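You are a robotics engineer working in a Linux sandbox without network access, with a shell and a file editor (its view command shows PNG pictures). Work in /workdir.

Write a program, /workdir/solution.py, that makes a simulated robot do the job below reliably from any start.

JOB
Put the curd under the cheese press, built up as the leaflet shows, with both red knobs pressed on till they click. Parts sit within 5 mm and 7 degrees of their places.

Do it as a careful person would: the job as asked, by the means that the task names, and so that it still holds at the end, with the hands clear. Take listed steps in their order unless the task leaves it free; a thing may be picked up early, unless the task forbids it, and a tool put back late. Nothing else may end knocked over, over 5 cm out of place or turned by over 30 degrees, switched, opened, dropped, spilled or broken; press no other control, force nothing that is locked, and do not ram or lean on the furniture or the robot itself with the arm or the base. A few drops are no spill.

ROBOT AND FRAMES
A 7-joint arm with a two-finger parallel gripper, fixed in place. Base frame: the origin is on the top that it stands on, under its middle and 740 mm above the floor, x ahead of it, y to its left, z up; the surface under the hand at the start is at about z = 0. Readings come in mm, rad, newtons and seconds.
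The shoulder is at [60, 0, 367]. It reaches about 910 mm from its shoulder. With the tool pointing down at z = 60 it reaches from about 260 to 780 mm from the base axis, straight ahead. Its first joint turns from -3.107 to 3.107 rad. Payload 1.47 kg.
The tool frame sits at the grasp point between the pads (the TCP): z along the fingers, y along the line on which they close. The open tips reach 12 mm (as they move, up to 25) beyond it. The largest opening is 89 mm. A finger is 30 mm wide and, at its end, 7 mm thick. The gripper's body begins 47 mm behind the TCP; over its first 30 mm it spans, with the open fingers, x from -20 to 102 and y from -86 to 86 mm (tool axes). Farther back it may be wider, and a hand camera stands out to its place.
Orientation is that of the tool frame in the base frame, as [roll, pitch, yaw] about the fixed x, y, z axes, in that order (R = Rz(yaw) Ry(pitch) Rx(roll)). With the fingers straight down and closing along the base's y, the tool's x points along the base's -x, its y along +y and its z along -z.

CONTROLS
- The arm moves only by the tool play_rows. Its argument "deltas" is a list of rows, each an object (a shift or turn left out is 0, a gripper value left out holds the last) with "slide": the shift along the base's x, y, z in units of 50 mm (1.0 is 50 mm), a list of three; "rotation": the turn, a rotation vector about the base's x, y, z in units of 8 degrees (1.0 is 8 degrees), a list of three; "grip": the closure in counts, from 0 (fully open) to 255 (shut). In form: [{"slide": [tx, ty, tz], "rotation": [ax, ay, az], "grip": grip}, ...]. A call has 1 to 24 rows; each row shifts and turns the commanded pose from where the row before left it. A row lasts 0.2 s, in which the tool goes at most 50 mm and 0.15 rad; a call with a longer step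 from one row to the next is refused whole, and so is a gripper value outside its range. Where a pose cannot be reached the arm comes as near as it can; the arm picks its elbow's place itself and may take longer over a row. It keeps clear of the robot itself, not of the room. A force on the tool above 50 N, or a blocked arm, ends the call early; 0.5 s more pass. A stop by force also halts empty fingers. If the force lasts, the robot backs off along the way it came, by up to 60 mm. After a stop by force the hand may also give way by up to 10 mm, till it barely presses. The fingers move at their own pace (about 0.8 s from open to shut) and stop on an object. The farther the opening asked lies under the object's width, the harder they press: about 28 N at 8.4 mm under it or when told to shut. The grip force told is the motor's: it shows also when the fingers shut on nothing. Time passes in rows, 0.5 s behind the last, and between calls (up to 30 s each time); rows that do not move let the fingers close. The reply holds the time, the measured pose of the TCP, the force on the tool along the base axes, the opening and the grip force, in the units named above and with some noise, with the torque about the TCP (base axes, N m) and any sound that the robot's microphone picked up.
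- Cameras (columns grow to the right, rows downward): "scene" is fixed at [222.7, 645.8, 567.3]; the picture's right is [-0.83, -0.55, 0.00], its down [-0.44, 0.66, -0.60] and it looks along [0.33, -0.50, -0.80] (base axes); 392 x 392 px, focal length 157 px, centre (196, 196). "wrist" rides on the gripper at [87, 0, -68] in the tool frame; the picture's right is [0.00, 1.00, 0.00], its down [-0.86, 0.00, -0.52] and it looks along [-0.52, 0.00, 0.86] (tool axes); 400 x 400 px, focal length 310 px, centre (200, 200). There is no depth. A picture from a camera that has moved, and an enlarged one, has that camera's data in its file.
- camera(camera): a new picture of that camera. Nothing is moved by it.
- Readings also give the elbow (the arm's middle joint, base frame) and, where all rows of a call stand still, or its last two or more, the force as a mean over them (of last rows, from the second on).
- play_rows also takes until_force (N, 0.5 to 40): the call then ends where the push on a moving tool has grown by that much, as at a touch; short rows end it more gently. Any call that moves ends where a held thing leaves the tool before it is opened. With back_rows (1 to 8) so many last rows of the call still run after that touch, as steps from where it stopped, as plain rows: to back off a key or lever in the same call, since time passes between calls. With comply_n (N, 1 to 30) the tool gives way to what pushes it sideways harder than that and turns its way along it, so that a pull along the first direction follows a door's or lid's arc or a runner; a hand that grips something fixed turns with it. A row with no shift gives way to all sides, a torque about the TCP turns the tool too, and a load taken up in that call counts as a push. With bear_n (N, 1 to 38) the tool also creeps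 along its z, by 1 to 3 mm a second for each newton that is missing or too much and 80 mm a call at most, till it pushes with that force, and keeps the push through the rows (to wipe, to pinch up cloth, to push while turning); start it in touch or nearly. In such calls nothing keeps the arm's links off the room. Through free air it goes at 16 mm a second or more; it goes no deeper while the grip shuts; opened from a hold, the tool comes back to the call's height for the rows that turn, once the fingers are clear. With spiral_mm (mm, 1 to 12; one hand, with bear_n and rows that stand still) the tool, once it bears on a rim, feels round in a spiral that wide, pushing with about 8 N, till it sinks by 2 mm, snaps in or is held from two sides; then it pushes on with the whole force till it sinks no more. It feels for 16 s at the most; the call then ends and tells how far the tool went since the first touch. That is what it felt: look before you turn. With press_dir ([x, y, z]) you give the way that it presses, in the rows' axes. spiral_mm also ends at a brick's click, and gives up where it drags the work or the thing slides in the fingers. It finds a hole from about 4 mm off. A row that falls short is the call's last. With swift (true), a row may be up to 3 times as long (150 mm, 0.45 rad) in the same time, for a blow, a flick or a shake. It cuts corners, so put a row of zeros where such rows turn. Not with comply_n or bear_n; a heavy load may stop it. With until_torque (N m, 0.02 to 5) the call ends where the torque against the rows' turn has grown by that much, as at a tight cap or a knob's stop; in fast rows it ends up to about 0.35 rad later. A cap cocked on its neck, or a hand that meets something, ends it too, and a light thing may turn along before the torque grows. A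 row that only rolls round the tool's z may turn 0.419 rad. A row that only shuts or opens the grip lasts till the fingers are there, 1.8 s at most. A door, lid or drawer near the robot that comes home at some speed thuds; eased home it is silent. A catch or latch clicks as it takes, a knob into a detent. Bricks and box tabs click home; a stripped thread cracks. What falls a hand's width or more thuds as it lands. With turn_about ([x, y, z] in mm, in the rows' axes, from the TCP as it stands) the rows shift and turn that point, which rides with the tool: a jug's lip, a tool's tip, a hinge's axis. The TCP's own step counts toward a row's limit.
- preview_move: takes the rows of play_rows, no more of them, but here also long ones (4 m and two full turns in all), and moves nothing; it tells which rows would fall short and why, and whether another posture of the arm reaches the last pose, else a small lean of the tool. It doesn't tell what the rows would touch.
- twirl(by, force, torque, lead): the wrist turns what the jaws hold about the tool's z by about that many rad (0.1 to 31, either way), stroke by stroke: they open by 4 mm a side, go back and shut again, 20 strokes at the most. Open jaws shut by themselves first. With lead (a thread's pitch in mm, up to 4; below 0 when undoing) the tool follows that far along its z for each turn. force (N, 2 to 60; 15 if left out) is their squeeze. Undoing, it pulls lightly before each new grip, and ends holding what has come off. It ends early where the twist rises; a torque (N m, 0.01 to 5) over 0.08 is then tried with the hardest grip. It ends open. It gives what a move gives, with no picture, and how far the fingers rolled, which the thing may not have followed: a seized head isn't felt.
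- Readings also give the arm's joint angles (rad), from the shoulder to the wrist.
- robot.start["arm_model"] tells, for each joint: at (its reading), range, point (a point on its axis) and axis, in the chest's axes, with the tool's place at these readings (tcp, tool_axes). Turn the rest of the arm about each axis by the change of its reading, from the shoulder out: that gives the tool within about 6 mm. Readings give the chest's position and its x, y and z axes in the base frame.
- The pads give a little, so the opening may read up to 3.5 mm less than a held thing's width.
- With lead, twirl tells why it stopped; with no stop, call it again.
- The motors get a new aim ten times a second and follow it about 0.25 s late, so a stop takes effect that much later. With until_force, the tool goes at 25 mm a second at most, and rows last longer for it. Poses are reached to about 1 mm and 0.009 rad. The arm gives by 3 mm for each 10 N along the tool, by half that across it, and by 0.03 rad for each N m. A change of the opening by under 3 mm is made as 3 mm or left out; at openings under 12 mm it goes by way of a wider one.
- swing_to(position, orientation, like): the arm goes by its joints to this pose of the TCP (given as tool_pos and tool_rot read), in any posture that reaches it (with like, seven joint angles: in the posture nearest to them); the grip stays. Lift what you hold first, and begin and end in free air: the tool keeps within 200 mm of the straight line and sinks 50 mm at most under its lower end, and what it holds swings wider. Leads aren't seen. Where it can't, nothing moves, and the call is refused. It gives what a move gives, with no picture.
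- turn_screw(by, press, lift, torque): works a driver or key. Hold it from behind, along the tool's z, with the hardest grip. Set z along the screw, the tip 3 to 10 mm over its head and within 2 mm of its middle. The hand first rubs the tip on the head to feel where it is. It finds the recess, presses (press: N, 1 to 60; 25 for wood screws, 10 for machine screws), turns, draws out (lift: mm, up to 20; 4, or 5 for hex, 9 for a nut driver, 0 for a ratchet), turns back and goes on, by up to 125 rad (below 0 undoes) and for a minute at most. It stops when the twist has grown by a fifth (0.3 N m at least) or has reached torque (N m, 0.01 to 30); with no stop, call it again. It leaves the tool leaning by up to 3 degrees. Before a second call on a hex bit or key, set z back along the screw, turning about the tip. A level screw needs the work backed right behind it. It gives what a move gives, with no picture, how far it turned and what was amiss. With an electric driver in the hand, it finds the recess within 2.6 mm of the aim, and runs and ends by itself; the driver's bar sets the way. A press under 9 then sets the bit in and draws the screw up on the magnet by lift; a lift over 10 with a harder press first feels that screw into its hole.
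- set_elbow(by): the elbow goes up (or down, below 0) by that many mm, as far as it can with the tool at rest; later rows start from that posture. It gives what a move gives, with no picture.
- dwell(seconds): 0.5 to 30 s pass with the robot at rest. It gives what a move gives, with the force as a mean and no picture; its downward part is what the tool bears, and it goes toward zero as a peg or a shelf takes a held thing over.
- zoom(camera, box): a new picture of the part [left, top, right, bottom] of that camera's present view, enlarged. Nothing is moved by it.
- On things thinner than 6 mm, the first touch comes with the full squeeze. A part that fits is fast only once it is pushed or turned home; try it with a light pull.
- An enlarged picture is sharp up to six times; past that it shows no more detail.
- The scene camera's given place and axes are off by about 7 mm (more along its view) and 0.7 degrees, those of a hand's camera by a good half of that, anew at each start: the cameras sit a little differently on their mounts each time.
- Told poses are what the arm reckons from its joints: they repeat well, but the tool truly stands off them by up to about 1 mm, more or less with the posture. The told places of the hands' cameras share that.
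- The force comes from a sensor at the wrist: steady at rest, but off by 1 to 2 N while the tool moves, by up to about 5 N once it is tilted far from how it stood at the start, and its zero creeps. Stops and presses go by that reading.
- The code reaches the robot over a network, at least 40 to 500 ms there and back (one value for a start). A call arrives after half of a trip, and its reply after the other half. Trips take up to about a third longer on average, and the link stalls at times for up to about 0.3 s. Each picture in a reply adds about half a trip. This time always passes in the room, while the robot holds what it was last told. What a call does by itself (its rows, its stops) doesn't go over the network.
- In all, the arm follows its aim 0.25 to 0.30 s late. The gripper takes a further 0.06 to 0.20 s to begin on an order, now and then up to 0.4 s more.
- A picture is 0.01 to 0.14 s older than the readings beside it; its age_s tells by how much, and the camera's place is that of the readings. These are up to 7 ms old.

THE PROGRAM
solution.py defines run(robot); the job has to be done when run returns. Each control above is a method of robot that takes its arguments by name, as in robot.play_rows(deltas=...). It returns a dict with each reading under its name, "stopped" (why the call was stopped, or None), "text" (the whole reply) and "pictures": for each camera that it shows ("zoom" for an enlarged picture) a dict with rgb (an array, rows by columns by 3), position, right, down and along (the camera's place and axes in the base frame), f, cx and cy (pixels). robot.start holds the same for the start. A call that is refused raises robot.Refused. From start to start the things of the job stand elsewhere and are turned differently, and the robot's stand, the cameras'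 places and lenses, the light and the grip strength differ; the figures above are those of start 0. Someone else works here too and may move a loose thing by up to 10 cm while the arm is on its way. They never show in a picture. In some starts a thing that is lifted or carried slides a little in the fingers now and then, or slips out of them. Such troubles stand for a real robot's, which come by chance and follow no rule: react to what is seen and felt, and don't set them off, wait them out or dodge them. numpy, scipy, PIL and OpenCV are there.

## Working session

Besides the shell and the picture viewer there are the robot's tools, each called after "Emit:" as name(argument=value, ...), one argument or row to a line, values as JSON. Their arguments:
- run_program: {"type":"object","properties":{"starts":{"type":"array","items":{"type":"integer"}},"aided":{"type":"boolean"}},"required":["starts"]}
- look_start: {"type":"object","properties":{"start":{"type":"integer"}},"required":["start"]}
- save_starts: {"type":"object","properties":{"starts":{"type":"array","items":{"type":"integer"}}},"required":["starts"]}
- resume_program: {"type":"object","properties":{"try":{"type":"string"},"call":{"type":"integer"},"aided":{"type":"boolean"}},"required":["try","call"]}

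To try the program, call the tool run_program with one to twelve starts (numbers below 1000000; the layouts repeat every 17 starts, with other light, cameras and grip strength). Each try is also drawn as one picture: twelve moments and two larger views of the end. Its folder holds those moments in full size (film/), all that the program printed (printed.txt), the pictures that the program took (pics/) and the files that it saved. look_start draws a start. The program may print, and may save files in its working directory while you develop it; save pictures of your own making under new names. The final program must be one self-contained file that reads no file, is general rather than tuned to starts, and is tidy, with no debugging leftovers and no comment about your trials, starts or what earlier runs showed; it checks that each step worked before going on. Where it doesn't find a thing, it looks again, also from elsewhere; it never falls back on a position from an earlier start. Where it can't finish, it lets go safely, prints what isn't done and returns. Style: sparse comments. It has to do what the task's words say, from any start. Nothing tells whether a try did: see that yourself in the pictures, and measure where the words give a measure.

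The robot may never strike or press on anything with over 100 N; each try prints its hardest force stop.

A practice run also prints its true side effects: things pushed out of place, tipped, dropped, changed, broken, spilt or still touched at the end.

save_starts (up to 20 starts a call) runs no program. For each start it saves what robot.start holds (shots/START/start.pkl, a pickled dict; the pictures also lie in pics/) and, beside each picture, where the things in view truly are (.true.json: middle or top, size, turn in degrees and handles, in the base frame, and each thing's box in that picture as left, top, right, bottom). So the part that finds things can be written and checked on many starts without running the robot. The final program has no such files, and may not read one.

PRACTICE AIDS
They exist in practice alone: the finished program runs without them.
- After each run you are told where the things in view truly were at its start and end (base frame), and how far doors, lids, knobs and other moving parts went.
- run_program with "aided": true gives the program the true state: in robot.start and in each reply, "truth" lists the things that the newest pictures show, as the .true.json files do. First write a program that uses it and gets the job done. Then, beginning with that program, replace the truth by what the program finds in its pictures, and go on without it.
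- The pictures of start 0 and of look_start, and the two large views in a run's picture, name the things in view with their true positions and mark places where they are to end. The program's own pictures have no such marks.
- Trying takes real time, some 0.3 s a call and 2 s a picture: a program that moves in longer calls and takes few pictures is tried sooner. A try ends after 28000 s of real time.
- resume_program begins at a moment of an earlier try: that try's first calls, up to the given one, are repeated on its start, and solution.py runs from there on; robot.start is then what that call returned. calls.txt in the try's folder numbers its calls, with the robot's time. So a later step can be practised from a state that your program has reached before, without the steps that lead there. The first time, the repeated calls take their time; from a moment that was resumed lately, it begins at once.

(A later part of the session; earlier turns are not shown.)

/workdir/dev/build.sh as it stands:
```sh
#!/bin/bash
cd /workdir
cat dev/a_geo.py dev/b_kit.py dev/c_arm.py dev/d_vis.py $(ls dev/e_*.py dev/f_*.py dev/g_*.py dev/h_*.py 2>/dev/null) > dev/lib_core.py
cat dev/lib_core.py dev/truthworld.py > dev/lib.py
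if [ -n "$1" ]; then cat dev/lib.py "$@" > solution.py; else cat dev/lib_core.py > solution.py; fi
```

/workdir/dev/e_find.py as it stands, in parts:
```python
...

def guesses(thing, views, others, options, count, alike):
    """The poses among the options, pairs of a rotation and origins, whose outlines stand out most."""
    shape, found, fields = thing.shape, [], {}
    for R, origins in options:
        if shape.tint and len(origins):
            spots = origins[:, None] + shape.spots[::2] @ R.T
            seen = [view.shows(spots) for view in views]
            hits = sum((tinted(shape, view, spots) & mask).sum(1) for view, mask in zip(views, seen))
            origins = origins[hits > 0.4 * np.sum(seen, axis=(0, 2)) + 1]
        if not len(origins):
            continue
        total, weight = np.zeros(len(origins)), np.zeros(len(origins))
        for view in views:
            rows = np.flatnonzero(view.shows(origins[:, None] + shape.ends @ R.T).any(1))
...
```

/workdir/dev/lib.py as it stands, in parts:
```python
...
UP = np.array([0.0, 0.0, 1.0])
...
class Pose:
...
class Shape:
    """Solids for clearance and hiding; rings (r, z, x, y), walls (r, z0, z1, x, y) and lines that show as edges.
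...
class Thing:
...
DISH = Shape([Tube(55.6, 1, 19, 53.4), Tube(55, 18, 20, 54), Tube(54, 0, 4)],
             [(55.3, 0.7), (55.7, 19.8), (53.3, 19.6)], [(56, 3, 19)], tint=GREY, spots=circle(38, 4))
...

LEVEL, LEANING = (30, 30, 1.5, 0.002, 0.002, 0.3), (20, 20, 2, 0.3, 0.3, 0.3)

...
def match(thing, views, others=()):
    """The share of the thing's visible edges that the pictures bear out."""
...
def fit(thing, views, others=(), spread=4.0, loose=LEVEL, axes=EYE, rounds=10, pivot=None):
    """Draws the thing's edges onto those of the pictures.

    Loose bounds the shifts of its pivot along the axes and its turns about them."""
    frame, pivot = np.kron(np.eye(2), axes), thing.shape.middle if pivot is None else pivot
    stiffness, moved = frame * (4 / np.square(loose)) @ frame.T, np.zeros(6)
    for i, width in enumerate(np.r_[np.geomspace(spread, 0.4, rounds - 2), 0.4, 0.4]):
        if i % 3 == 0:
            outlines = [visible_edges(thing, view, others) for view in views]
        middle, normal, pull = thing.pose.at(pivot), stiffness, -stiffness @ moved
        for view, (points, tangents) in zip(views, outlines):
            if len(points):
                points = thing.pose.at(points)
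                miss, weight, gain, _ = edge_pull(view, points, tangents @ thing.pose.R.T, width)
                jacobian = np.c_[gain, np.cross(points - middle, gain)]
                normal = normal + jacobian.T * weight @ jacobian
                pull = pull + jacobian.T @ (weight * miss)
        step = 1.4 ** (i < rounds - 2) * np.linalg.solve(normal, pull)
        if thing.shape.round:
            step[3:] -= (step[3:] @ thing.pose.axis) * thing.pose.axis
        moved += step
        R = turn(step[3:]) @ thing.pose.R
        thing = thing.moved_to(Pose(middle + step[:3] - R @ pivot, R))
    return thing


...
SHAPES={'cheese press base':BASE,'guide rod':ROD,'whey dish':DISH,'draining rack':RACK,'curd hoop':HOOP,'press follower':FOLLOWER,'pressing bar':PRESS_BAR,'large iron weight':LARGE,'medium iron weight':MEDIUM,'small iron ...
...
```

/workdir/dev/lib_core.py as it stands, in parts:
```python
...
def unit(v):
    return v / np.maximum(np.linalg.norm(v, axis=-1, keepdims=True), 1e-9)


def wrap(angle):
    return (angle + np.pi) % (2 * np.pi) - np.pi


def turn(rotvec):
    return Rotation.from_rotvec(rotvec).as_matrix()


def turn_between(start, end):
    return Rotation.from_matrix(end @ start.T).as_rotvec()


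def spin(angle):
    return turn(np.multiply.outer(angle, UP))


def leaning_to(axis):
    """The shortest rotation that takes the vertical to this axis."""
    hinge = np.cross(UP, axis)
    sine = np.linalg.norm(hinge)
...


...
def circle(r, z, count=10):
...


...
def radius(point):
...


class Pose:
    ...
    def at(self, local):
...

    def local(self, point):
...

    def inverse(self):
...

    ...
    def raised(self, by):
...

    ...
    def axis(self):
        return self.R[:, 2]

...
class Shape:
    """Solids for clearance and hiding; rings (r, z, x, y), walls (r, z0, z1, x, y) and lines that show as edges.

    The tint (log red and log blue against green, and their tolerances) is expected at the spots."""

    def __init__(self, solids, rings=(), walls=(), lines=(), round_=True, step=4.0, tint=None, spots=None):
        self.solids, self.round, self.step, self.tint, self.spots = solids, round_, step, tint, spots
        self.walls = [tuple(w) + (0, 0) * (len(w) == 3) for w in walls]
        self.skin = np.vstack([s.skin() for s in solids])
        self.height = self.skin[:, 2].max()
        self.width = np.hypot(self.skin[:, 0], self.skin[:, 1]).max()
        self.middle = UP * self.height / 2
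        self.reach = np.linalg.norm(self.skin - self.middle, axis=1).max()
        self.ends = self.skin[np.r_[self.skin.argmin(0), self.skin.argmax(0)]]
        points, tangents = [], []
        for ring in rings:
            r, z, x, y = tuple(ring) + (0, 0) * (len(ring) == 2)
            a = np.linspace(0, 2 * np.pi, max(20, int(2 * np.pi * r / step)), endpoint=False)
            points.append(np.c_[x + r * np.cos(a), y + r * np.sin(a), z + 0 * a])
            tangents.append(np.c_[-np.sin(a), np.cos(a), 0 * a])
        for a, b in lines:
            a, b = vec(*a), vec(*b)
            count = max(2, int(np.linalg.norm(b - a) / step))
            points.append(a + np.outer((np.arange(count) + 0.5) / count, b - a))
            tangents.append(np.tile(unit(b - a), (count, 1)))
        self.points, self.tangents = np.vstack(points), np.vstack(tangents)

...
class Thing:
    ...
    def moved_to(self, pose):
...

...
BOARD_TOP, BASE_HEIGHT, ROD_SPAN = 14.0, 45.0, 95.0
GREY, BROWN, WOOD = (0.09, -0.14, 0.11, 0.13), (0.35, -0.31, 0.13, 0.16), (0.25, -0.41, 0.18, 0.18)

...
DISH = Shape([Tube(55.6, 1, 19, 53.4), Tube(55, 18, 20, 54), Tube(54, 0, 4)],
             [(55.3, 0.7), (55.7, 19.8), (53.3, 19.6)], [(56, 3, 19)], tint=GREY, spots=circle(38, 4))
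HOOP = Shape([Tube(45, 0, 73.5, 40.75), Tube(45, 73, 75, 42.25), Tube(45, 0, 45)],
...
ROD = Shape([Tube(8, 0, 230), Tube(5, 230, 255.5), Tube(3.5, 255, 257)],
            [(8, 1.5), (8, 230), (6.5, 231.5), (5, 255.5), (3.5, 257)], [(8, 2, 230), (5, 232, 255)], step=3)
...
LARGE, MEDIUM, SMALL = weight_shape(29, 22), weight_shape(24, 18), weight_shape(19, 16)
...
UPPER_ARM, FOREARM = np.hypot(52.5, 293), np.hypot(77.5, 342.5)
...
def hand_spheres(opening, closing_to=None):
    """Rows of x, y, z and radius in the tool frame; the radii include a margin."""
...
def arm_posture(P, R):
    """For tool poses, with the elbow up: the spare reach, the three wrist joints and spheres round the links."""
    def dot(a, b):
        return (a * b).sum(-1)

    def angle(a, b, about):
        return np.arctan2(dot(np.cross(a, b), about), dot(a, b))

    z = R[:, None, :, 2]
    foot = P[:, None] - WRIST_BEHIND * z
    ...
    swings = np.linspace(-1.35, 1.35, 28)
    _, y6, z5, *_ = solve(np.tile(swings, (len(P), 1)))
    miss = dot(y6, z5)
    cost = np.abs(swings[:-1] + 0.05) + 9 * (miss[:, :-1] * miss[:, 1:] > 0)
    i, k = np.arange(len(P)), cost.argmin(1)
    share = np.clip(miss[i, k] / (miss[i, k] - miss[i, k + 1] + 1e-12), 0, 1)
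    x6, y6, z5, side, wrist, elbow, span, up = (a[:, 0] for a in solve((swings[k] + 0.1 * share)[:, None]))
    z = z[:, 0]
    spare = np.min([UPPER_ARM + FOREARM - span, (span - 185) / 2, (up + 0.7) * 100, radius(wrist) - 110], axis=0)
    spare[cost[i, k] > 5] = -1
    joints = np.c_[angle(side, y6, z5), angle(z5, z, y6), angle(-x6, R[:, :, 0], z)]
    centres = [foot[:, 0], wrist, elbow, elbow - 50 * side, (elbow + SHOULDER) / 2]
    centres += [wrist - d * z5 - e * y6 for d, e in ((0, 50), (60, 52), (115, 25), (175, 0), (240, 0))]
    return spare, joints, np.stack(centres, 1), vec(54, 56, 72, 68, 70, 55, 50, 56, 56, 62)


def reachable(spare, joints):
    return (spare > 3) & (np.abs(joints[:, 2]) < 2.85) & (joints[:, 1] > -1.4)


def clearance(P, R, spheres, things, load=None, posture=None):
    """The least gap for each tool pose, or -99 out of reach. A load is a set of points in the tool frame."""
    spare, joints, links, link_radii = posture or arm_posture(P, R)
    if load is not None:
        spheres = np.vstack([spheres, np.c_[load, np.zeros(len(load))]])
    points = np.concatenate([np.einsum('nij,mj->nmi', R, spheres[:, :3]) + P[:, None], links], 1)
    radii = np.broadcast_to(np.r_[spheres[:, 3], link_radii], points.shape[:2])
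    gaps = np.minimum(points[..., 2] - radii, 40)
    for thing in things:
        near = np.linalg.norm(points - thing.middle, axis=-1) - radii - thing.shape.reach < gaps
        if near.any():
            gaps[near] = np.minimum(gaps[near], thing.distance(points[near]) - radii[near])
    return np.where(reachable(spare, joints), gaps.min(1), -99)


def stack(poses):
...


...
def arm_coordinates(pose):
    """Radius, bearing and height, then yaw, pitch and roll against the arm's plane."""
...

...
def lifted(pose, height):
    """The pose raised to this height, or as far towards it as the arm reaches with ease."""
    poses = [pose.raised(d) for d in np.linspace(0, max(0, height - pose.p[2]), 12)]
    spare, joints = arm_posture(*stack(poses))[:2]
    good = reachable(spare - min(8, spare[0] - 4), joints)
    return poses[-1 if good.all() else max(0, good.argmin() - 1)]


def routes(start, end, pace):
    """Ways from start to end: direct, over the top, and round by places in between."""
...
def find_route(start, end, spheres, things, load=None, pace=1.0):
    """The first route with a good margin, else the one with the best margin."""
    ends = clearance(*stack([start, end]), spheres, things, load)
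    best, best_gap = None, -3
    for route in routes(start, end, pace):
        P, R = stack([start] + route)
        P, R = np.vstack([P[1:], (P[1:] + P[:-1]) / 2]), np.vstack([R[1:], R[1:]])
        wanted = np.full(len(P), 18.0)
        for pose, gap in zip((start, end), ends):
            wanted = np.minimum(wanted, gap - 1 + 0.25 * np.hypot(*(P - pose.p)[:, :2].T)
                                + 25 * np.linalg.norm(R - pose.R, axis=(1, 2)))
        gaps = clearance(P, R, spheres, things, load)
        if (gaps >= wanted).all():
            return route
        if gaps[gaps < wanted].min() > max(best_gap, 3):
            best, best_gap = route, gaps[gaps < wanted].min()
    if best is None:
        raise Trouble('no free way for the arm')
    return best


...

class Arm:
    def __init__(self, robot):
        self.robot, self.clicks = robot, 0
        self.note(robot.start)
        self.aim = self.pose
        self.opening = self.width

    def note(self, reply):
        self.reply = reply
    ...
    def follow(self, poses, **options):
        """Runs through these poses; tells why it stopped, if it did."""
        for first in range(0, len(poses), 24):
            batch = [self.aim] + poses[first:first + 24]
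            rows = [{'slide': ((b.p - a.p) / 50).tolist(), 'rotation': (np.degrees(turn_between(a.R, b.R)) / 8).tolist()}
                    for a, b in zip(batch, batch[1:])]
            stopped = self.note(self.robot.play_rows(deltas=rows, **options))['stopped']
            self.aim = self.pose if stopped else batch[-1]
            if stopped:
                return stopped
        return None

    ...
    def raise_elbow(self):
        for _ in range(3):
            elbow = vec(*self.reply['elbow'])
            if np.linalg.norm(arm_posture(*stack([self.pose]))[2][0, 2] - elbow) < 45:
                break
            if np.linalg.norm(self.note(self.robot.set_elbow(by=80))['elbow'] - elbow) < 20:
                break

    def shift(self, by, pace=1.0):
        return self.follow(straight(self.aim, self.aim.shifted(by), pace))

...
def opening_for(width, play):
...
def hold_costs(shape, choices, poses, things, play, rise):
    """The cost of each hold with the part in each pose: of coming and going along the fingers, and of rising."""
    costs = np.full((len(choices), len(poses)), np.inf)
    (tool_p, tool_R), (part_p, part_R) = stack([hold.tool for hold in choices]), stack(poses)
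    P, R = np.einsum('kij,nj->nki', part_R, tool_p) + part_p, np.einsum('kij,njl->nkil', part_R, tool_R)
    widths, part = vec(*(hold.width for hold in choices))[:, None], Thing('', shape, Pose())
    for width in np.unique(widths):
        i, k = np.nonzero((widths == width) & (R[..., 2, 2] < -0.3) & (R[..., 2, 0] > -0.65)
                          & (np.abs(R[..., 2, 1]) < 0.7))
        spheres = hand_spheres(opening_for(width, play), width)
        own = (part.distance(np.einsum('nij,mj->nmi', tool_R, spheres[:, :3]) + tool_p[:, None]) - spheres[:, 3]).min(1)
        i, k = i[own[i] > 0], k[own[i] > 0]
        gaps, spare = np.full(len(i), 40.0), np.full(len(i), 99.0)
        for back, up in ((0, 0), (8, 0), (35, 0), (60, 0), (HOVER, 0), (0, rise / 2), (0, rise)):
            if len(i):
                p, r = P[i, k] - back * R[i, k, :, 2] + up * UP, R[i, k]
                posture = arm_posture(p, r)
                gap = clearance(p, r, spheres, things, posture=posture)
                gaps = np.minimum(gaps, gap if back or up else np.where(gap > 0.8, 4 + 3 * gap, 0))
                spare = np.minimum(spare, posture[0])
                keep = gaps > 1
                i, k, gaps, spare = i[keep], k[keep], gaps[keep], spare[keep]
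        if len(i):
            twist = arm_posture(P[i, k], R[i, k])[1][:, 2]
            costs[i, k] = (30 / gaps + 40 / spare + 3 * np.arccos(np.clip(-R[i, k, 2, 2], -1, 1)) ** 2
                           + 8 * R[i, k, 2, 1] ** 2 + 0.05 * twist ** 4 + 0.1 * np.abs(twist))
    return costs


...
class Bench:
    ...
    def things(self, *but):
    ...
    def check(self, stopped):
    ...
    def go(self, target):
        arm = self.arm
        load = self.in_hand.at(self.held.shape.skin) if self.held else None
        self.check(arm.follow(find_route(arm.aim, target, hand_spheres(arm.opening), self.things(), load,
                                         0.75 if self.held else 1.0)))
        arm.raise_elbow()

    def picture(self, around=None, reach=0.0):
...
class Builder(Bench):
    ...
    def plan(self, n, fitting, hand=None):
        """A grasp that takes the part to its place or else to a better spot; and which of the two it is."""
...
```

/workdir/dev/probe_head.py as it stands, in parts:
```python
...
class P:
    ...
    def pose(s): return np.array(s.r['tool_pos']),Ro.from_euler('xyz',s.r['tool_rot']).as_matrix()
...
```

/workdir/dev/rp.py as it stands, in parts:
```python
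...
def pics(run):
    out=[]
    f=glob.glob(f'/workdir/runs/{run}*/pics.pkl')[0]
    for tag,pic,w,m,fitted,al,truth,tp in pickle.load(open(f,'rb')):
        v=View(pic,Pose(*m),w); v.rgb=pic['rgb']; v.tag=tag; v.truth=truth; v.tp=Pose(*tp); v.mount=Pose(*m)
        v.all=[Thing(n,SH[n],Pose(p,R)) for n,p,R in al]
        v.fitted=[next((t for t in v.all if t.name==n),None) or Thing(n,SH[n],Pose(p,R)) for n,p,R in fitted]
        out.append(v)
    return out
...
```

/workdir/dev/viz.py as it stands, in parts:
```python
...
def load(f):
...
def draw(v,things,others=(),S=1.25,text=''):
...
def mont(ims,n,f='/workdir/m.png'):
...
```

```bash
cd /workdir/dev; cat > rp2.py <<'E'
from rp import *
ims=[];C={}
for a in sys.argv[1:]:
    r,i=a.split(':'); V=C.get(r) or C.setdefault(r,pics(r+'/' if 0 else r)); v=V[int(i)]
    ims.append(draw(v,v.fitted,v.all,S=400/v.size*(1 if len(sys.argv)>7 else 1.25),text=f'{a} {v.tag}'))
mont(ims,4 if len(ims)>6 else 3)
E
sed -i "s#f=glob.glob(f'/workdir/runs/{run}\*/pics.pkl')\[0\]#f=sorted(glob.glob(f'/workdir/runs/{run}*/pics.pkl'),key=len)[0]#" rp.py
python rp2.py 015_start2:1 015_start2:2 015_start2:3 015_start2:10 015_start10:1 015_start10:3 015_start10:5 015_start12:2 015_start3:25 015_start3:26 015_start4:52 015_start4:59
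```

```text
(no output)
```

View /workdir/m.png

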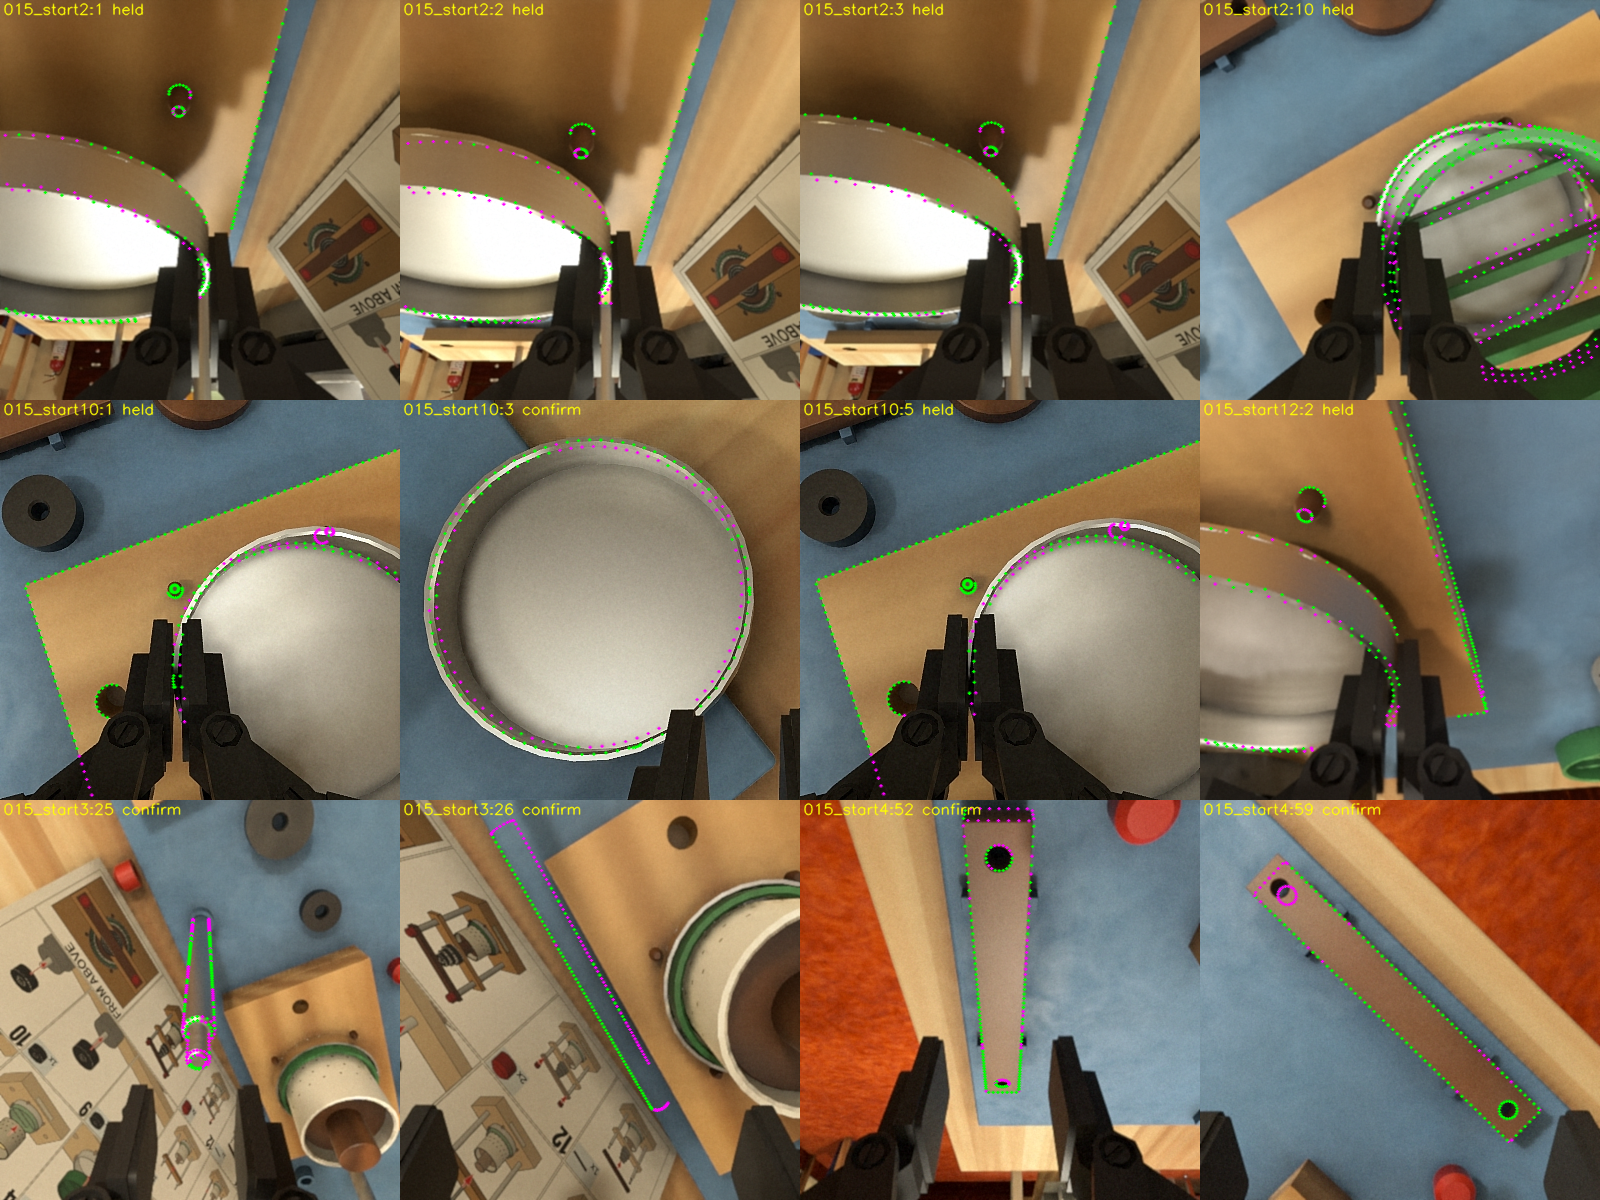

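```bash
cd /workdir/dev; python - <<'E'
def sub(f,a,b,n=1):
    s=open(f).read(); assert a in s,(f,a); open(f,'w').write(s.replace(a,b,n))
sub('d_vis.py','''                jacobian = np.c_[gain, np.cross(points - middle, gain)]
''','''                weight *= min(1.0, INDEPENDENT / len(points))
                jacobian = np.c_[gain, np.cross(points - middle, gain)]
''')
sub('d_vis.py','''LEVEL, LEANING = ''','''INDEPENDENT = 30  # A picture's edge points count as this many measurements at most.
LEVEL, LEANING = ''')
E
./build.sh dev/z_dev.py
cat > t_held.py <<'E'
import lib
from rp import *
from collections import defaultdict
RUNS=['012_start9']+[f'015_start{s}' for s in (2,3,4,7,10,12)]
def T(v,th):
    L=[t for t in v.truth if SHAPES.get(t['name']) is th.shape]
    if not L: return None,None
    t=min(L,key=lambda t:np.linalg.norm(th.middle-t['centre'])); return np.array(t['centre']),t
DATA=[(r,i,v) for r in RUNS for i,v in enumerate(pics(r))]
def dish(floor):
    return Shape(DISH.solids,[(55.3, 0.7), (55.7, 19.8), (53.3, 19.6)]+floor, [(56, 3, 19)])
if __name__=='__main__':
  for floor in ([],[(51.8,4.5)],[(52.5,4.5)],[(51,4)],[(52,3.5)],[(50,4)]):
    sh=dish(floor); o=[]
    for r,i,v in DATA:
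        th=v.fitted[0]
        if th.shape is DISH and v.tag!='held':
            c,t=T(v,th)
            if t['tilt'] or np.linalg.norm(c-th.middle)>20: continue
            g=Thing('',sh,Pose(c-UP*10)); O=[x for x in v.all if x is not th]
            f=fit(g,[v],O,2,(10,10,0.3,.002,.002,.1)); o.append((match(f,[v],O),np.linalg.norm(f.middle-c)))
    print(floor,np.mean(o,0),np.max(o,0),len(o))
E
python t_held.py
```

```text
[] [0.66 0.73] [0.77 1.77] 23
[(51.8, 4.5)] [0.58 0.7 ] [0.72 1.53] 23
[(52.5, 4.5)] [0.61 0.7 ] [0.74 1.67] 23
[(51, 4)] [0.58 0.72] [0.66 1.76] 23
[(52, 3.5)] [0.66 0.73] [0.77 1.77] 23
[(50, 4)] [0.58 0.72] [0.68 1.94] 23
```

```bash
cd /workdir/dev; cat >> e_find.py <<'E'
def find_held(part, pinch, tool, views, others):
    """The held part near where it was taken or, if that is clearly better, slid in the fingers; with its match."""
    hinge, pivot = tool.R[:, 1], part.pose.at(pinch)
    level = unit(np.cross(hinge, UP))
    axes = np.c_[level, hinge, np.cross(level, hinge)]

    def settle(guess, spread):
        found = fit(guess, views, others, spread, (1.6, 0.3, 1.2, 0.01, 0.06, 0.05), axes, pivot=pinch)
        away = np.linalg.norm(found.pose.at(pinch) - pivot) + 40 * np.linalg.norm(turn_between(part.pose.R, found.pose.R))
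        return match(found, views, others) - 0.008 * away, found

    best = settle(part, 2.5)
    if best[0] < 0.58:
        places = pivot + np.array(list(itertools.product(range(-8, 9, 2), [0], range(-16, 5, 2)))) @ axes.T
        yaws = [0] if part.shape.round else np.arange(-0.2, 0.21, 0.04)
        turns = [turn(pitch * hinge) @ turn(yaw * axes[:, 2]) @ part.pose.R
                 for pitch in np.arange(-0.36, 0.37, 0.04) for yaw in yaws]
        for guess in guesses(part, views, [], [(R, places - R @ pinch) for R in turns], 8, 8):
            score, found = settle(guess, 1.5)
            best = max(best, (score - 0.03, found), key=lambda pair: pair[0])
    return best


E
python - <<'E'
s=open('/workdir/dev/e_find.py').read()
s=s.replace('''        if shape.tint and len(origins):
            spots''','''        if coloured and shape.tint and len(origins):
            spots''').replace("def guesses(thing, views, others, options, count, alike):","def guesses(thing, views, others, options, count, alike, coloured=True):").replace("for R in turns], 8, 8):","for R in turns], 8, 8, False):")
open('/workdir/dev/e_find.py','w').write(s)
E
./build.sh dev/z_dev.py
cat > t_held2.py <<'E'
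from t_held import *
import time
rng=np.random.default_rng(0)
slide=float(sys.argv[1]); only=sys.argv[2:] 
res=defaultdict(list)
for k,(r,i,v) in enumerate(DATA):
    th=v.fitted[0]
    if v.tag!='held' or (only and not any(o in th.name for o in only)): continue
    views=[v]
    if th.shape is ROD:
        if DATA[k-1][2].tag!='held' or not np.allclose(DATA[k-1][2].tp.p,v.tp.p) : continue
        views=[DATA[k-1][2],v]
    c,t=T(v,th)
    if t is None or t['tilt']%180>4 : continue
    R=th.pose.R; ax=R[:,2]; R=leaning_to(ax*np.sign(ax[2])).T@R
    if not th.shape.round: R=spin(wrap(2*(np.radians(t['yaw'])-np.arctan2(R[1,0],R[0,0])))/2)@R
    true=Pose(c-R@th.shape.middle,R); P=v.tp.at((0,0,18)); pinch=true.local(P)
    h=v.tp.R[:,1]; lv=unit(np.cross(h,UP))
    if th.shape is ROD: true=th.pose; pinch=true.local(P)
    ang=rng.normal()*(0.01+0.012*slide); d=lv*rng.normal()*(0.6+0.2*slide)+UP*(rng.normal()*0.5+slide)
    R2=turn(h*ang)@true.R; g=th.moved_to(Pose(P+d-R2@pinch,R2))
    t0=time.time(); sc,f=find_held(g,pinch,v.tp,views,[x for x in v.all if x is not th])
    e=(f.middle-c) if th.shape is not ROD else f.pose.p-th.pose.p
    res[th.name].append((np.hypot(*e[:2]),abs(e[2]),abs(np.degrees(min(f.pose.tilt,np.pi-f.pose.tilt))-t['tilt']%180),sc,time.time()-t0))
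    if np.hypot(*e[:2])>2.2: print(r,i,th.name,e,np.degrees(f.pose.tilt).round(1),t['tilt'],round(sc,2))
for k,a in res.items(): print(f'{k:18}',len(a),np.mean(a,0),np.max(a,0)[:3],np.min(a,0)[3].round(2))
E
python t_held2.py 0 > a.txt & python t_held2.py 6 > b.txt; wait; cat a.txt b.txt
```

```text
012_start9 19 first guide rod [5.16 3.7  5.6 ] 3.1 0 0.4
012_start9 21 first guide rod [-7.54 -5.69  6.55] 2.6 1 0.46
012_start9 26 second guide rod [-1.45 -1.79  5.72] 0.7 1 0.5
015_start2 1 whey dish [-2.41  2.1  -1.37] 0.8 2 0.38
015_start2 3 whey dish [-7.2   6.31 -3.72] 1.1 4 0.4
015_start3 2 whey dish [-0.57 -2.26 -1.02] 1.3 2 0.39
015_start3 20 first guide rod [8.76 6.78 6.98] 4.3 0 0.4
015_start3 22 first guide rod [-36.65 -29.13  13.66] 13.1 1 0.3
015_start4 5 whey dish [0.61 2.7  2.59] 1.5 1 0.4
015_start4 32 second guide rod [2.12 2.86 5.26] 1.3 0 0.55
015_start7 2 whey dish [-1.43  2.64 -1.35] 0.7 1 0.44
015_start10 1 whey dish [-2.99  1.35  6.3 ] 3.4 2 0.46
015_start10 5 whey dish [-4.37  1.87  5.93] 3.1 0 0.45
015_start10 13 whey dish [ 0.6  -3.82  2.09] 1.3 0 0.49
015_start12 2 whey dish [0.91 2.83 1.93] 1.6 2 0.35
015_start12 22 first guide rod [-12.58 -11.1    6.34] 3.4 0 0.35
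015_start12 24 first guide rod [-3.86 -4.33  6.28] 2.5 1 0.38
whey dish          19 [2.34 1.85 0.87 0.44 0.19] [9.57 6.3  3.09] 0.35
draining rack      31 [0.59 1.6  0.82 0.54 1.04] [1.75 6.48 3.64] 0.31
curd hoop          10 [0.67 0.46 0.8  0.45 0.26] [1.46 1.28 2.18] 0.22
follower           10 [0.33 0.59 0.37 0.47 0.26] [0.66 1.75 1.03] 0.44
first guide rod    10 [10.    6.03  3.12  0.41  0.35] [46.82 13.66 12.12] 0.3
second guide rod   8 [1.57 4.54 0.67 0.54 0.34] [3.56 6.26 1.39] 0.47
pressing bar       8 [0.7  1.96 1.04 0.53 0.92] [1.47 6.18 2.99] 0.37
large weight       6 [0.84 0.59 0.22 0.6  0.26] [1.48 0.85 0.31] 0.54
medium weight      6 [0.89 0.24 0.29 0.53 0.24] [1.21 0.42 0.69] 0.49
small weight       6 [0.88 0.54 0.72 0.51 0.24] [1.48 1.64 1.33] 0.41
tie bar            4 [0.45 1.22 0.1  0.63 0.71] [0.86 2.6  0.15] 0.61
first knob         5 [1.44 0.6  0.53 0.57 0.21] [2.03 1.37 1.19] 0.53
second knob        3 [0.89 0.34 2.3  0.52 0.23] [1.58 0.47 5.8 ] 0.48
```

```bash
cd /workdir/dev; wc -l a.txt b.txt; export OMP_NUM_THREADS=1; timeout 500 python t_held2.py 0
```

```text
   0 a.txt
  30 b.txt
  30 total
015_start2 1 whey dish [-2.91  2.54 -1.18] 0.9 2 0.51
015_start2 2 whey dish [-2.57  2.25 -1.15] 1.4 3 0.49
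whey dish          19 [0.85 0.39 0.85 0.54 0.13] [3.86 1.18 1.84] 0.42
draining rack      31 [0.67 0.61 0.49 0.65 0.08] [1.35 1.55 2.57] 0.49
curd hoop          10 [0.35 0.41 0.27 0.6  0.08] [0.98 0.99 0.63] 0.47
follower           10 [0.4  0.47 0.31 0.56 0.2 ] [0.57 1.13 0.66] 0.54
first guide rod    10 [0.06 0.15 0.81 0.52 0.27] [0.16 0.44 1.34] 0.43
second guide rod   8 [0.11 0.22 0.46 0.61 0.08] [0.19 0.59 0.86] 0.56
pressing bar       8 [0.56 0.43 0.34 0.66 0.02] [0.88 0.99 0.69] 0.58
large weight       6 [0.62 0.25 0.16 0.71 0.02] [0.87 0.81 0.32] 0.64
medium weight      6 [0.65 0.24 0.22 0.64 0.01] [0.85 0.78 0.41] 0.6
small weight       6 [0.6  0.32 0.19 0.6  0.05] [1.15 0.65 0.33] 0.5
tie bar            4 [0.47 0.49 0.42 0.72 0.02] [0.84 0.87 0.87] 0.7
first knob         5 [0.87 0.48 0.35 0.68 0.01] [1.17 1.05 0.58] 0.63
second knob        3 [0.67 0.18 0.59 0.61 0.09] [0.75 0.37 0.89] 0.57
```

```bash
cd /workdir/dev; python - <<'E'
s=open('e_find.py').read(); i=s.index('def find_held')
s=s[:i]+'''def find_held(part, pinch, tool, views, others):
    """The held part near where it was taken or, if that is clearly better, slid in the fingers; with its match."""
    hinge, pivot = tool.R[:, 1], part.pose.at(pinch)
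    level = unit(np.cross(hinge, UP))
    axes = np.c_[level, hinge, np.cross(level, hinge)]

    def settle(guess, spread):
        found = fit(guess, views, others, spread, (1.6, 0.6, 5, 0.03, 0.08, 0.06), axes, pivot=pinch)
        away = np.linalg.norm((found.pose.at(pinch) - pivot) @ axes * [1, 1, 0.3])
        away += 25 * np.linalg.norm(turn_between(part.pose.R, found.pose.R))
        return match(found, views, others) - 0.012 * away, found

    best = settle(part, 2.5)
    if best[0] < 0.62:
        places = pivot + np.array(list(itertools.product(range(-6, 7, 2), [0], range(-16, 5, 2)))) @ axes.T
        lever = part.shape.reach + np.linalg.norm(pinch - part.shape.middle)
        yaws = [0] if part.shape.round else np.arange(-0.2, 0.21, 0.04)
        turns = [turn(pitch * hinge) @ turn(yaw * axes[:, 2]) @ part.pose.R
                 for pitch in np.arange(-0.3, 0.3, min(0.08, 3 / lever)) for yaw in yaws]
        for guess in guesses(part, views, [], [(R, places - R @ pinch) for R in turns], 10, 10, False):
            score, found = settle(guess, 1.5)
            best = max(best, (score - 0.02, found), key=lambda pair: pair[0])
    return best


'''
open('e_find.py','w').write(s)
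E
./build.sh dev/z_dev.py; sed -i 's/0.01+0.012\*slide/0.01+0.007*slide/; s/0.6+0.2\*slide/0.6+0.1*slide/' t_held2.py; export OMP_NUM_THREADS=1; (python t_held2.py 0 > a.txt 2>&1 &) ; python t_held2.py 7 > b.txt 2>&1; sleep 5; cat a.txt; echo; cat b.txt
```

```text
012_start9 19 first guide rod [4.   2.83 3.05] 2.6 0 0.41
012_start9 21 first guide rod [-3.34 -2.29  8.21] 1.2 1 0.48
015_start2 1 whey dish [-4.12  3.46 -0.61] 1.6 2 0.43
015_start2 2 whey dish [-3.8   3.3  -1.45] 1.5 3 0.43
015_start2 3 whey dish [-3.4   2.71 -0.63] 2.6 4 0.48
015_start3 20 first guide rod [8.02 6.04 4.32] 3.8 0 0.41
015_start3 22 first guide rod [-27.7  -17.08   7.8 ] 8.4 1 0.34
015_start4 25 first guide rod [9.29 7.15 5.35] 3.7 1 0.33
015_start10 1 whey dish [-2.07  1.1   7.86] 1.3 2 0.48
015_start10 5 whey dish [-3.2   1.28  7.59] 0.7 0 0.53
015_start12 1 whey dish [-2.05 -6.83 -3.11] 2.2 2 0.37
015_start12 22 first guide rod [-12.44 -11.05   6.6 ] 3.4 0 0.36
015_start12 24 first guide rod [-2.23 -2.61  7.97] 1.7 1 0.38
015_start12 55 small weight [-1.56 -2.02 -0.06] 0.4 0 0.61
whey dish          19 [2.33 1.64 0.6  0.49 0.21] [7.13 7.86 1.53] 0.37
draining rack      31 [0.78 1.16 0.51 0.62 0.79] [1.57 5.9  3.14] 0.47
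curd hoop          10 [0.56 0.61 0.37 0.57 0.23] [0.94 2.25 0.96] 0.47
follower           10 [0.46 0.56 0.36 0.53 0.24] [0.68 1.64 0.71] 0.5
first guide rod    10 [8.52 5.21 2.47 0.44 0.49] [32.55  8.21  7.36] 0.33
second guide rod   8 [0.9  4.29 0.58 0.56 0.6 ] [1.81 7.15 1.35] 0.5
pressing bar       8 [0.65 0.93 0.53 0.61 0.79] [1.12 2.33 0.97] 0.57
large weight       6 [0.71 0.33 0.38 0.68 0.15] [1.09 0.98 0.72] 0.67
medium weight      6 [0.66 0.46 0.45 0.58 0.18] [1.52 0.98 0.95] 0.55
small weight       6 [1.13 0.76 0.67 0.58 0.19] [2.55 1.54 1.47] 0.51
tie bar            4 [0.64 2.59 1.45 0.69 0.02] [1.41 7.57 4.75] 0.64
first knob         5 [0.46 1.01 0.94 0.62 0.1 ] [0.7  1.52 1.79] 0.57
second knob        3 [1.03 0.71 1.03 0.6  0.13] [1.16 0.85 1.69] 0.57
```

```bash
cd /workdir/dev; cat a.txt; cat > t_h4.py <<'E'
from t_held import *
ims=[]
for r,i in (('015_start2',1),('015_start2',3),('015_start12',1)):
    v=[d[2] for d in DATA if d[:2]==(r,i)][0]; th=v.fitted[0]; c,t=T(v,th); O=[x for x in v.all if x is not th]
    g=th.moved_to(Pose(c-UP*10)); print(t, v.tp.local(c))
    f=fit(g,[v],O,2,(.3,.3,.3,.2,.2,.1)); print(f.middle-c,f.pose.axis@np.c_[unit(np.cross(v.tp.R[:,1],UP)),v.tp.R[:,1],UP],match(f,[v],O))
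    im=draw(v,[f],v.all,S=2.4*400/v.size); ims.append(im[230:830,:600])
mont(ims,3)
E
python t_h4.py
```

```text
{'name': 'whey dish', 'centre': [506.0, -106.0, 104.0], 'size': [112.0, 112.0, 20.0], 'yaw': 78.0, 'tilt': 2, 'foot_top_z': [92.0, 117.0]} [  4.38 -53.54  23.6 ]
[-0.04  0.01  0.07] [0.01 0.   1.  ] 0.5089036764663827
{'name': 'whey dish', 'centre': [514.0, -112.0, 87.0], 'size': [112.0, 112.0, 20.0], 'yaw': 78.0, 'tilt': 4, 'foot_top_z': [73.0, 101.0]} [  4.48 -53.55  23.47]
[-0.12  0.02  0.13] [0.07 0.02 1.  ] 0.5779897579810442
{'name': 'whey dish', 'centre': [299.0, 373.0, 106.0], 'size': [112.0, 112.0, 20.0], 'yaw': -102.0, 'tilt': 2, 'foot_top_z': [95.0, 118.0]} [  2.12 -53.64  21.99]
[-0.03 -0.07  0.08] [0.02 0.01 1.  ] 0.5859002061825942
```

View /workdir/m.png

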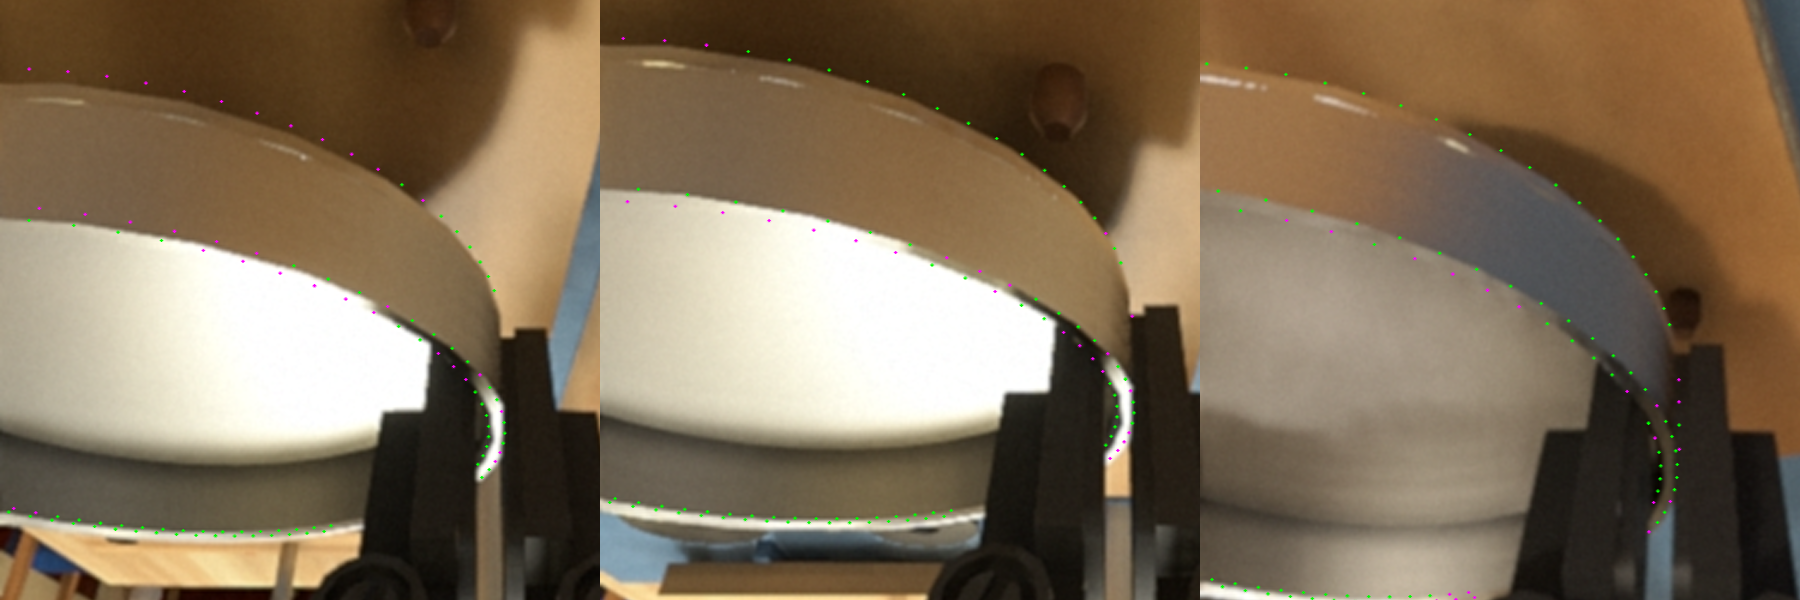

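```bash
cd /workdir/dev; python - <<'E'
def sub(f,a,b,n=1):
    s=open(f).read(); assert a in s,(f,a); open(f,'w').write(s.replace(a,b,n))
sub('d_vis.py',"INDEPENDENT = 30  # A picture's edge points count as this many measurements at most.\n",'')
sub('d_vis.py',"INDEPENDENT / len","thing.shape.trust / len")
sub('a_geo.py','''    The tint (log red and log blue against green, and their tolerances) is expected at the spots."""''',
'''    The tint (log red and log blue against green, and their tolerances) is expected at the spots.
    Its edge points in one picture count as no more measurements than the trust."""''')
sub('a_geo.py','tint=None, spots=None):','tint=None, spots=None, trust=30):')
sub('a_geo.py','''        self.walls = [''','''        self.trust = trust
        self.walls = [''')
sub('b_kit.py',"[(55.3, 0.7), (55.7, 19.8), (53.3, 19.6)], [(56, 3, 19)], tint=GREY, spots=circle(38, 4))","[(55, 1), (55.6, 19.3), (53.3, 19.6)], [(55.8, 3, 19)], tint=GREY, spots=circle(38, 4), trust=6)")
sub('b_kit.py',"(0.35, -0.31, 0.13, 0.16)","(0.32, -0.28, 0.18, 0.19)")
s=open('e_find.py').read(); i=s.index('def find_held')
s=s[:i]+'''def find_held(part, pinch, tool, views, others, sag=5.0):
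    """The held part near where it was taken or, if that is clearly better, slid in the fingers; with its match."""
    hinge, pivot = tool.R[:, 1], part.pose.at(pinch)
    level = unit(np.cross(hinge, UP))
    axes = np.c_[level, hinge, np.cross(level, hinge)]
    swing = 0.012 if part.shape is ROD else 0.08

    def settle(guess, spread):
        found = fit(guess, views, others, spread, (1.6, 0.6, sag, 0.03, swing, 0.06), axes, pivot=pinch)
        away = np.linalg.norm((found.pose.at(pinch) - pivot) @ axes * [1, 1, 1.5 / sag])
        away += 2 / swing * np.linalg.norm(turn_between(part.pose.R, found.pose.R))
        return match(found, views, others) - 0.012 * away, found

    best = settle(part, 2.5)
    if best[0] < 0.62:
        places = pivot + np.array(list(itertools.product(range(-6, 7, 2), [0], np.arange(-8, 3) * 0.4 * sag))) @ axes.T
        yaws = [0] if part.shape.round else np.arange(-0.2, 0.21, 0.04)
        turns = [turn(pitch * hinge) @ turn(yaw * axes[:, 2]) @ part.pose.R
                 for pitch in np.arange(-8, 9) * swing / 2 for yaw in yaws]
        for guess in guesses(part, views, [], [(R, places - R @ pinch) for R in turns], 10, 10, False):
            score, found = settle(guess, 1.5)
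            best = max(best, (score - 0.03, found), key=lambda pair: pair[0])
    return best


'''
open('e_find.py','w').write(s)

# arm: limits folded into the spare reach
s=open('c_arm.py').read()
s=s.replace('''    spare = np.min([UPPER_ARM + FOREARM - span, (span - 185) / 2, (up + 0.7) * 100, radius(wrist) - 110], axis=0)
    spare[cost[i, k] > 5] = -1
    joints = np.c_[angle(side, y6, z5), angle(z5, z, y6), angle(-x6, R[:, :, 0], z)]
''','''    bend, twist = angle(z5, z, y6), angle(-x6, R[:, :, 0], z)
    spare = np.min([UPPER_ARM + FOREARM - span, (span - 185) / 2, (up + 0.7) * 100, radius(wrist) - 110,
                    (2.88 - np.abs(twist)) * 100, (bend + 1.43) * 100], axis=0)
    spare[cost[i, k] > 5] = -99
''').replace("return spare, joints, np.stack","return spare, twist, np.stack").replace("the spare reach, the three wrist joints and spheres","the spare reach, the last joint's angle and spheres")
i=s.index('def reachable'); j=s.index('def clearance'); s=s[:i]+s[j:]
s=s.replace('''def clearance(P, R, spheres, things, load=None, posture=None):''','''def clearance(P, R, spheres, things, load=None, posture=None, least_spare=3.0):''')
s=s.replace("    spare, joints, links, link_radii = posture","    spare, _, links, link_radii = posture").replace("np.where(reachable(spare, joints), gaps","np.where(spare > least_spare, gaps")
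s=s.replace('''    spare, joints = arm_posture(*stack(poses))[:2]
    good = reachable(spare - min(8, spare[0] - 4), joints)
''','''    spare = arm_posture(*stack(poses))[0]
    good = spare > min(11, spare[0] - 1)
''')
s=s.replace('''    ends = clearance(*stack([start, end]), spheres, things, load)
''','''    least_spare = min(3, arm_posture(*stack([start, end]))[0].min() - 2)
    ends = clearance(*stack([start, end]), spheres, things, load, least_spare=least_spare)
''').replace("gaps = clearance(P, R, spheres, things, load)\n","gaps = clearance(P, R, spheres, things, load, least_spare=least_spare)\n")
s=s.replace('''            self.aim = self.pose if stopped else batch[-1]
''','''            astray = (np.linalg.norm(self.pose.p - batch[-1].p) / 6
                      + np.linalg.norm(turn_between(self.pose.R, batch[-1].R)) / 0.06)
            if astray > 1 + np.linalg.norm(self.force) / 4 and 'bear_n' not in options:
                stopped = stopped or FELL_SHORT
            self.aim = self.pose if stopped else batch[-1]
''').replace("class Arm:","FELL_SHORT = 'the arm fell short of its aim'\n\n\nclass Arm:")
open('c_arm.py','w').write(s)
sub('f_plan.py',"arm_posture(P[i, k], R[i, k])[1][:, 2]","arm_posture(P[i, k], R[i, k])[1]")
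sub('f_plan.py','''                gap = clearance(p, r, spheres, things, posture=posture)
''','''                gap = clearance(p, r, spheres if back or up else np.vstack([spheres, shut]), things, posture=posture)
''')
sub('f_plan.py','''        spheres = hand_spheres(opening_for(width, play), width)
''','''        spheres, shut = hand_spheres(opening_for(width, play), width), hand_spheres(width)[8:]
''')
sub('g_bench.py','''        self.check(arm.follow(find_route(arm.aim, target, hand_spheres(arm.opening), self.things(), load,
                                         0.75 if self.held else 1.0)))
        arm.raise_elbow()
''','''        for _ in range(3):
            stopped = arm.follow(find_route(arm.aim, target, hand_spheres(arm.opening), self.things(), load,
                                            0.75 if self.held else 1.0))
            if stopped in (None, FELL_SHORT):
                arm.raise_elbow()
            if stopped != FELL_SHORT:
                break
        self.check(stopped)
''')
E
./build.sh dev/z_dev.py; grep -n "reachable\|joints" lib_core.py; sed -n '/^def hand_spheres/,/return np/p' c_arm.py | head -5
cat > st.py <<'E'
from rp import *
class Fake:
    start=dict(tool_pos=[400,0,400],tool_rot=[3.14,0,0],width=88,contact_force=[0,0,0],pictures={'wrist':{'f':310}})
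def state(run,call):
    S=pickle.load(open(glob.glob(f'/workdir/runs/{run}/states.pkl')[0],'rb')); S=S[call if call is not None else max(S)]
    b=Builder(Fake()); D={t.name:t for t in b.fixtures+b.parts}
    for n,p,R in S['things']: D[n].pose=Pose(p,R)
    b.done=S['done']; b.moved={D[n] for n in S['moved']}; return b
E
cat > t7.py <<'E'
from st import *
b=state('015_start7',166); v=pics('015_start7')[35]; b.parts[7].pose=v.fitted[0].pose
g,d=b.plan(7,True); print(d,g.cost,np.degrees(g.hold.pitch),g.hold.aside,b.board.pose.local(g.goal.p),np.degrees(g.goal.tilt))
b.held=b.parts[7]; ih=g.hold.tool.inverse(); load=ih.at(LARGE.skin); s=g.tool.raised(30); e=g.goal.raised(30)@g.hold.tool
print(arm_coordinates(s),arm_coordinates(e),arm_posture(*stack([s,e]))[:2],clearance(*stack([s,e]),hand_spheres(58),b.things(),load))
for k,r in enumerate(routes(s,e,0.75)):
    gp=clearance(*stack(r),hand_spheres(58),b.things(),load); print(k,gp.round())
    if k>5: break
print(len(find_route(s,e,hand_spheres(58),b.things(),load)))
E
python t7.py
```

```text
def hand_spheres(opening, closing_to=None):
    """Rows of x, y, z and radius in the tool frame; the radii include a margin."""
    y, tip = opening / 2, tip_reach(closing_to or opening)
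    rows = [(88, 0, -72, 25), (70, 0, -98, 14), (52, 0, -118, 14), (-42, 0, -95, 23), (-42, 0, -125, 23),
            (0, 0, -66, 23), (0, 0, -100, 34), (0, 0, -190, 60)]
False 24.1454690902078 -127.50000000000001 -8 [-255.01 -156.99   38.59] 180.0
[821.08  -0.52  69.8    0.06  -0.64  -0.16] [499.27  -1.48  74.01   0.8   -0.92   0.  ] (array([18.35, 54.03]), array([0.19, 0.14])) [ 8.46 23.82]
0 [  2. -11. -30. -35. -31. -49. -45. -99. -99.  -3.  -2.  -1.  -0.   2.   2.   9.  23.  23.  24.  24.  24.  24.  24.  24.  24.  24.  24.  24.  24.]
1 [  9.   3. -10. -27. -32. -29. -48. -46. -99. -99.  -0.   0.   2.   2.   3.   4.   9.  23.  24.  24.  24.  24.  24.  24.  24.  24.  24.  24.  24.
  24.  24.]
2 [ 10.  13.  14.  14.   3. -16. -24. -23. -48. -57. -60. -99. -99.  23.  24.  24.  25.  26.  26.  27.  27.  27.  28.  28.  28.  28.  28.  28.  28.
  28.  28.  28.  27.  24.  24.]
3 [ 10.  13.  14.  15.  16.  16.  17.   5.  -3. -18. -31. -46. -44. -36. -99. -99. -99.  28.  30.  30.  31.  32.  32.  33.  33.  33.  34.  34.  34.
  34.  34.  34.  34.  34.  33.  31.  27.  25.  24.]
4 [ 10.  13.  14.  16.  17.  18.  19.  19.  21.  23.  16.  -3. -14. -16. -16.  -9.   3.  18. -99. -99. -99. -99.  35.  36.  36.  37.  37.  37.  37.
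  37.  37.  37.  37.  37.  37.  37.  36.  34.  30.  27.  25.  24.]
5 [ 10.  13.  15.  16.  18.  19.  21.  22.  22.  23.  25.  27.  29.  31.  30.  24.  24.  28.  33.  40.  40.  40. -99. -99. -99. -99. -99.  39.  39.
  39.  39.  39.  39.  38.  38.  37.  37.  36.  36.  35.  32.  27.  25.  24.]
6 [ 10.  13.  15.  16.  18.  20.  21.  23.  24.  25.  25.  26.  28.  31.  34.  36.  38.  40.  40.  40.  40.  40.  40.  40.  40.  40. -99. -99. -99.
 -99. -99. -99. -99.  40.  40.  40.  40.  39.  38.  37.  37.  36.  34.  30.  27.  25.  24.]Traceback (most recent call last):
  File "/workdir/dev/t7.py", line 9, in <module>
    print(len(find_route(s,e,hand_spheres(58),b.things(),load)))
              ~~~~~~~~~~^^^^^^^^^^^^^^^^^^^^^^^^^^^^^^^^^^^^^^
  File "/workdir/dev/lib.py", line 480, in find_route
    raise Trouble('no free way for the arm')
lib.Trouble: no free way for the arm
```

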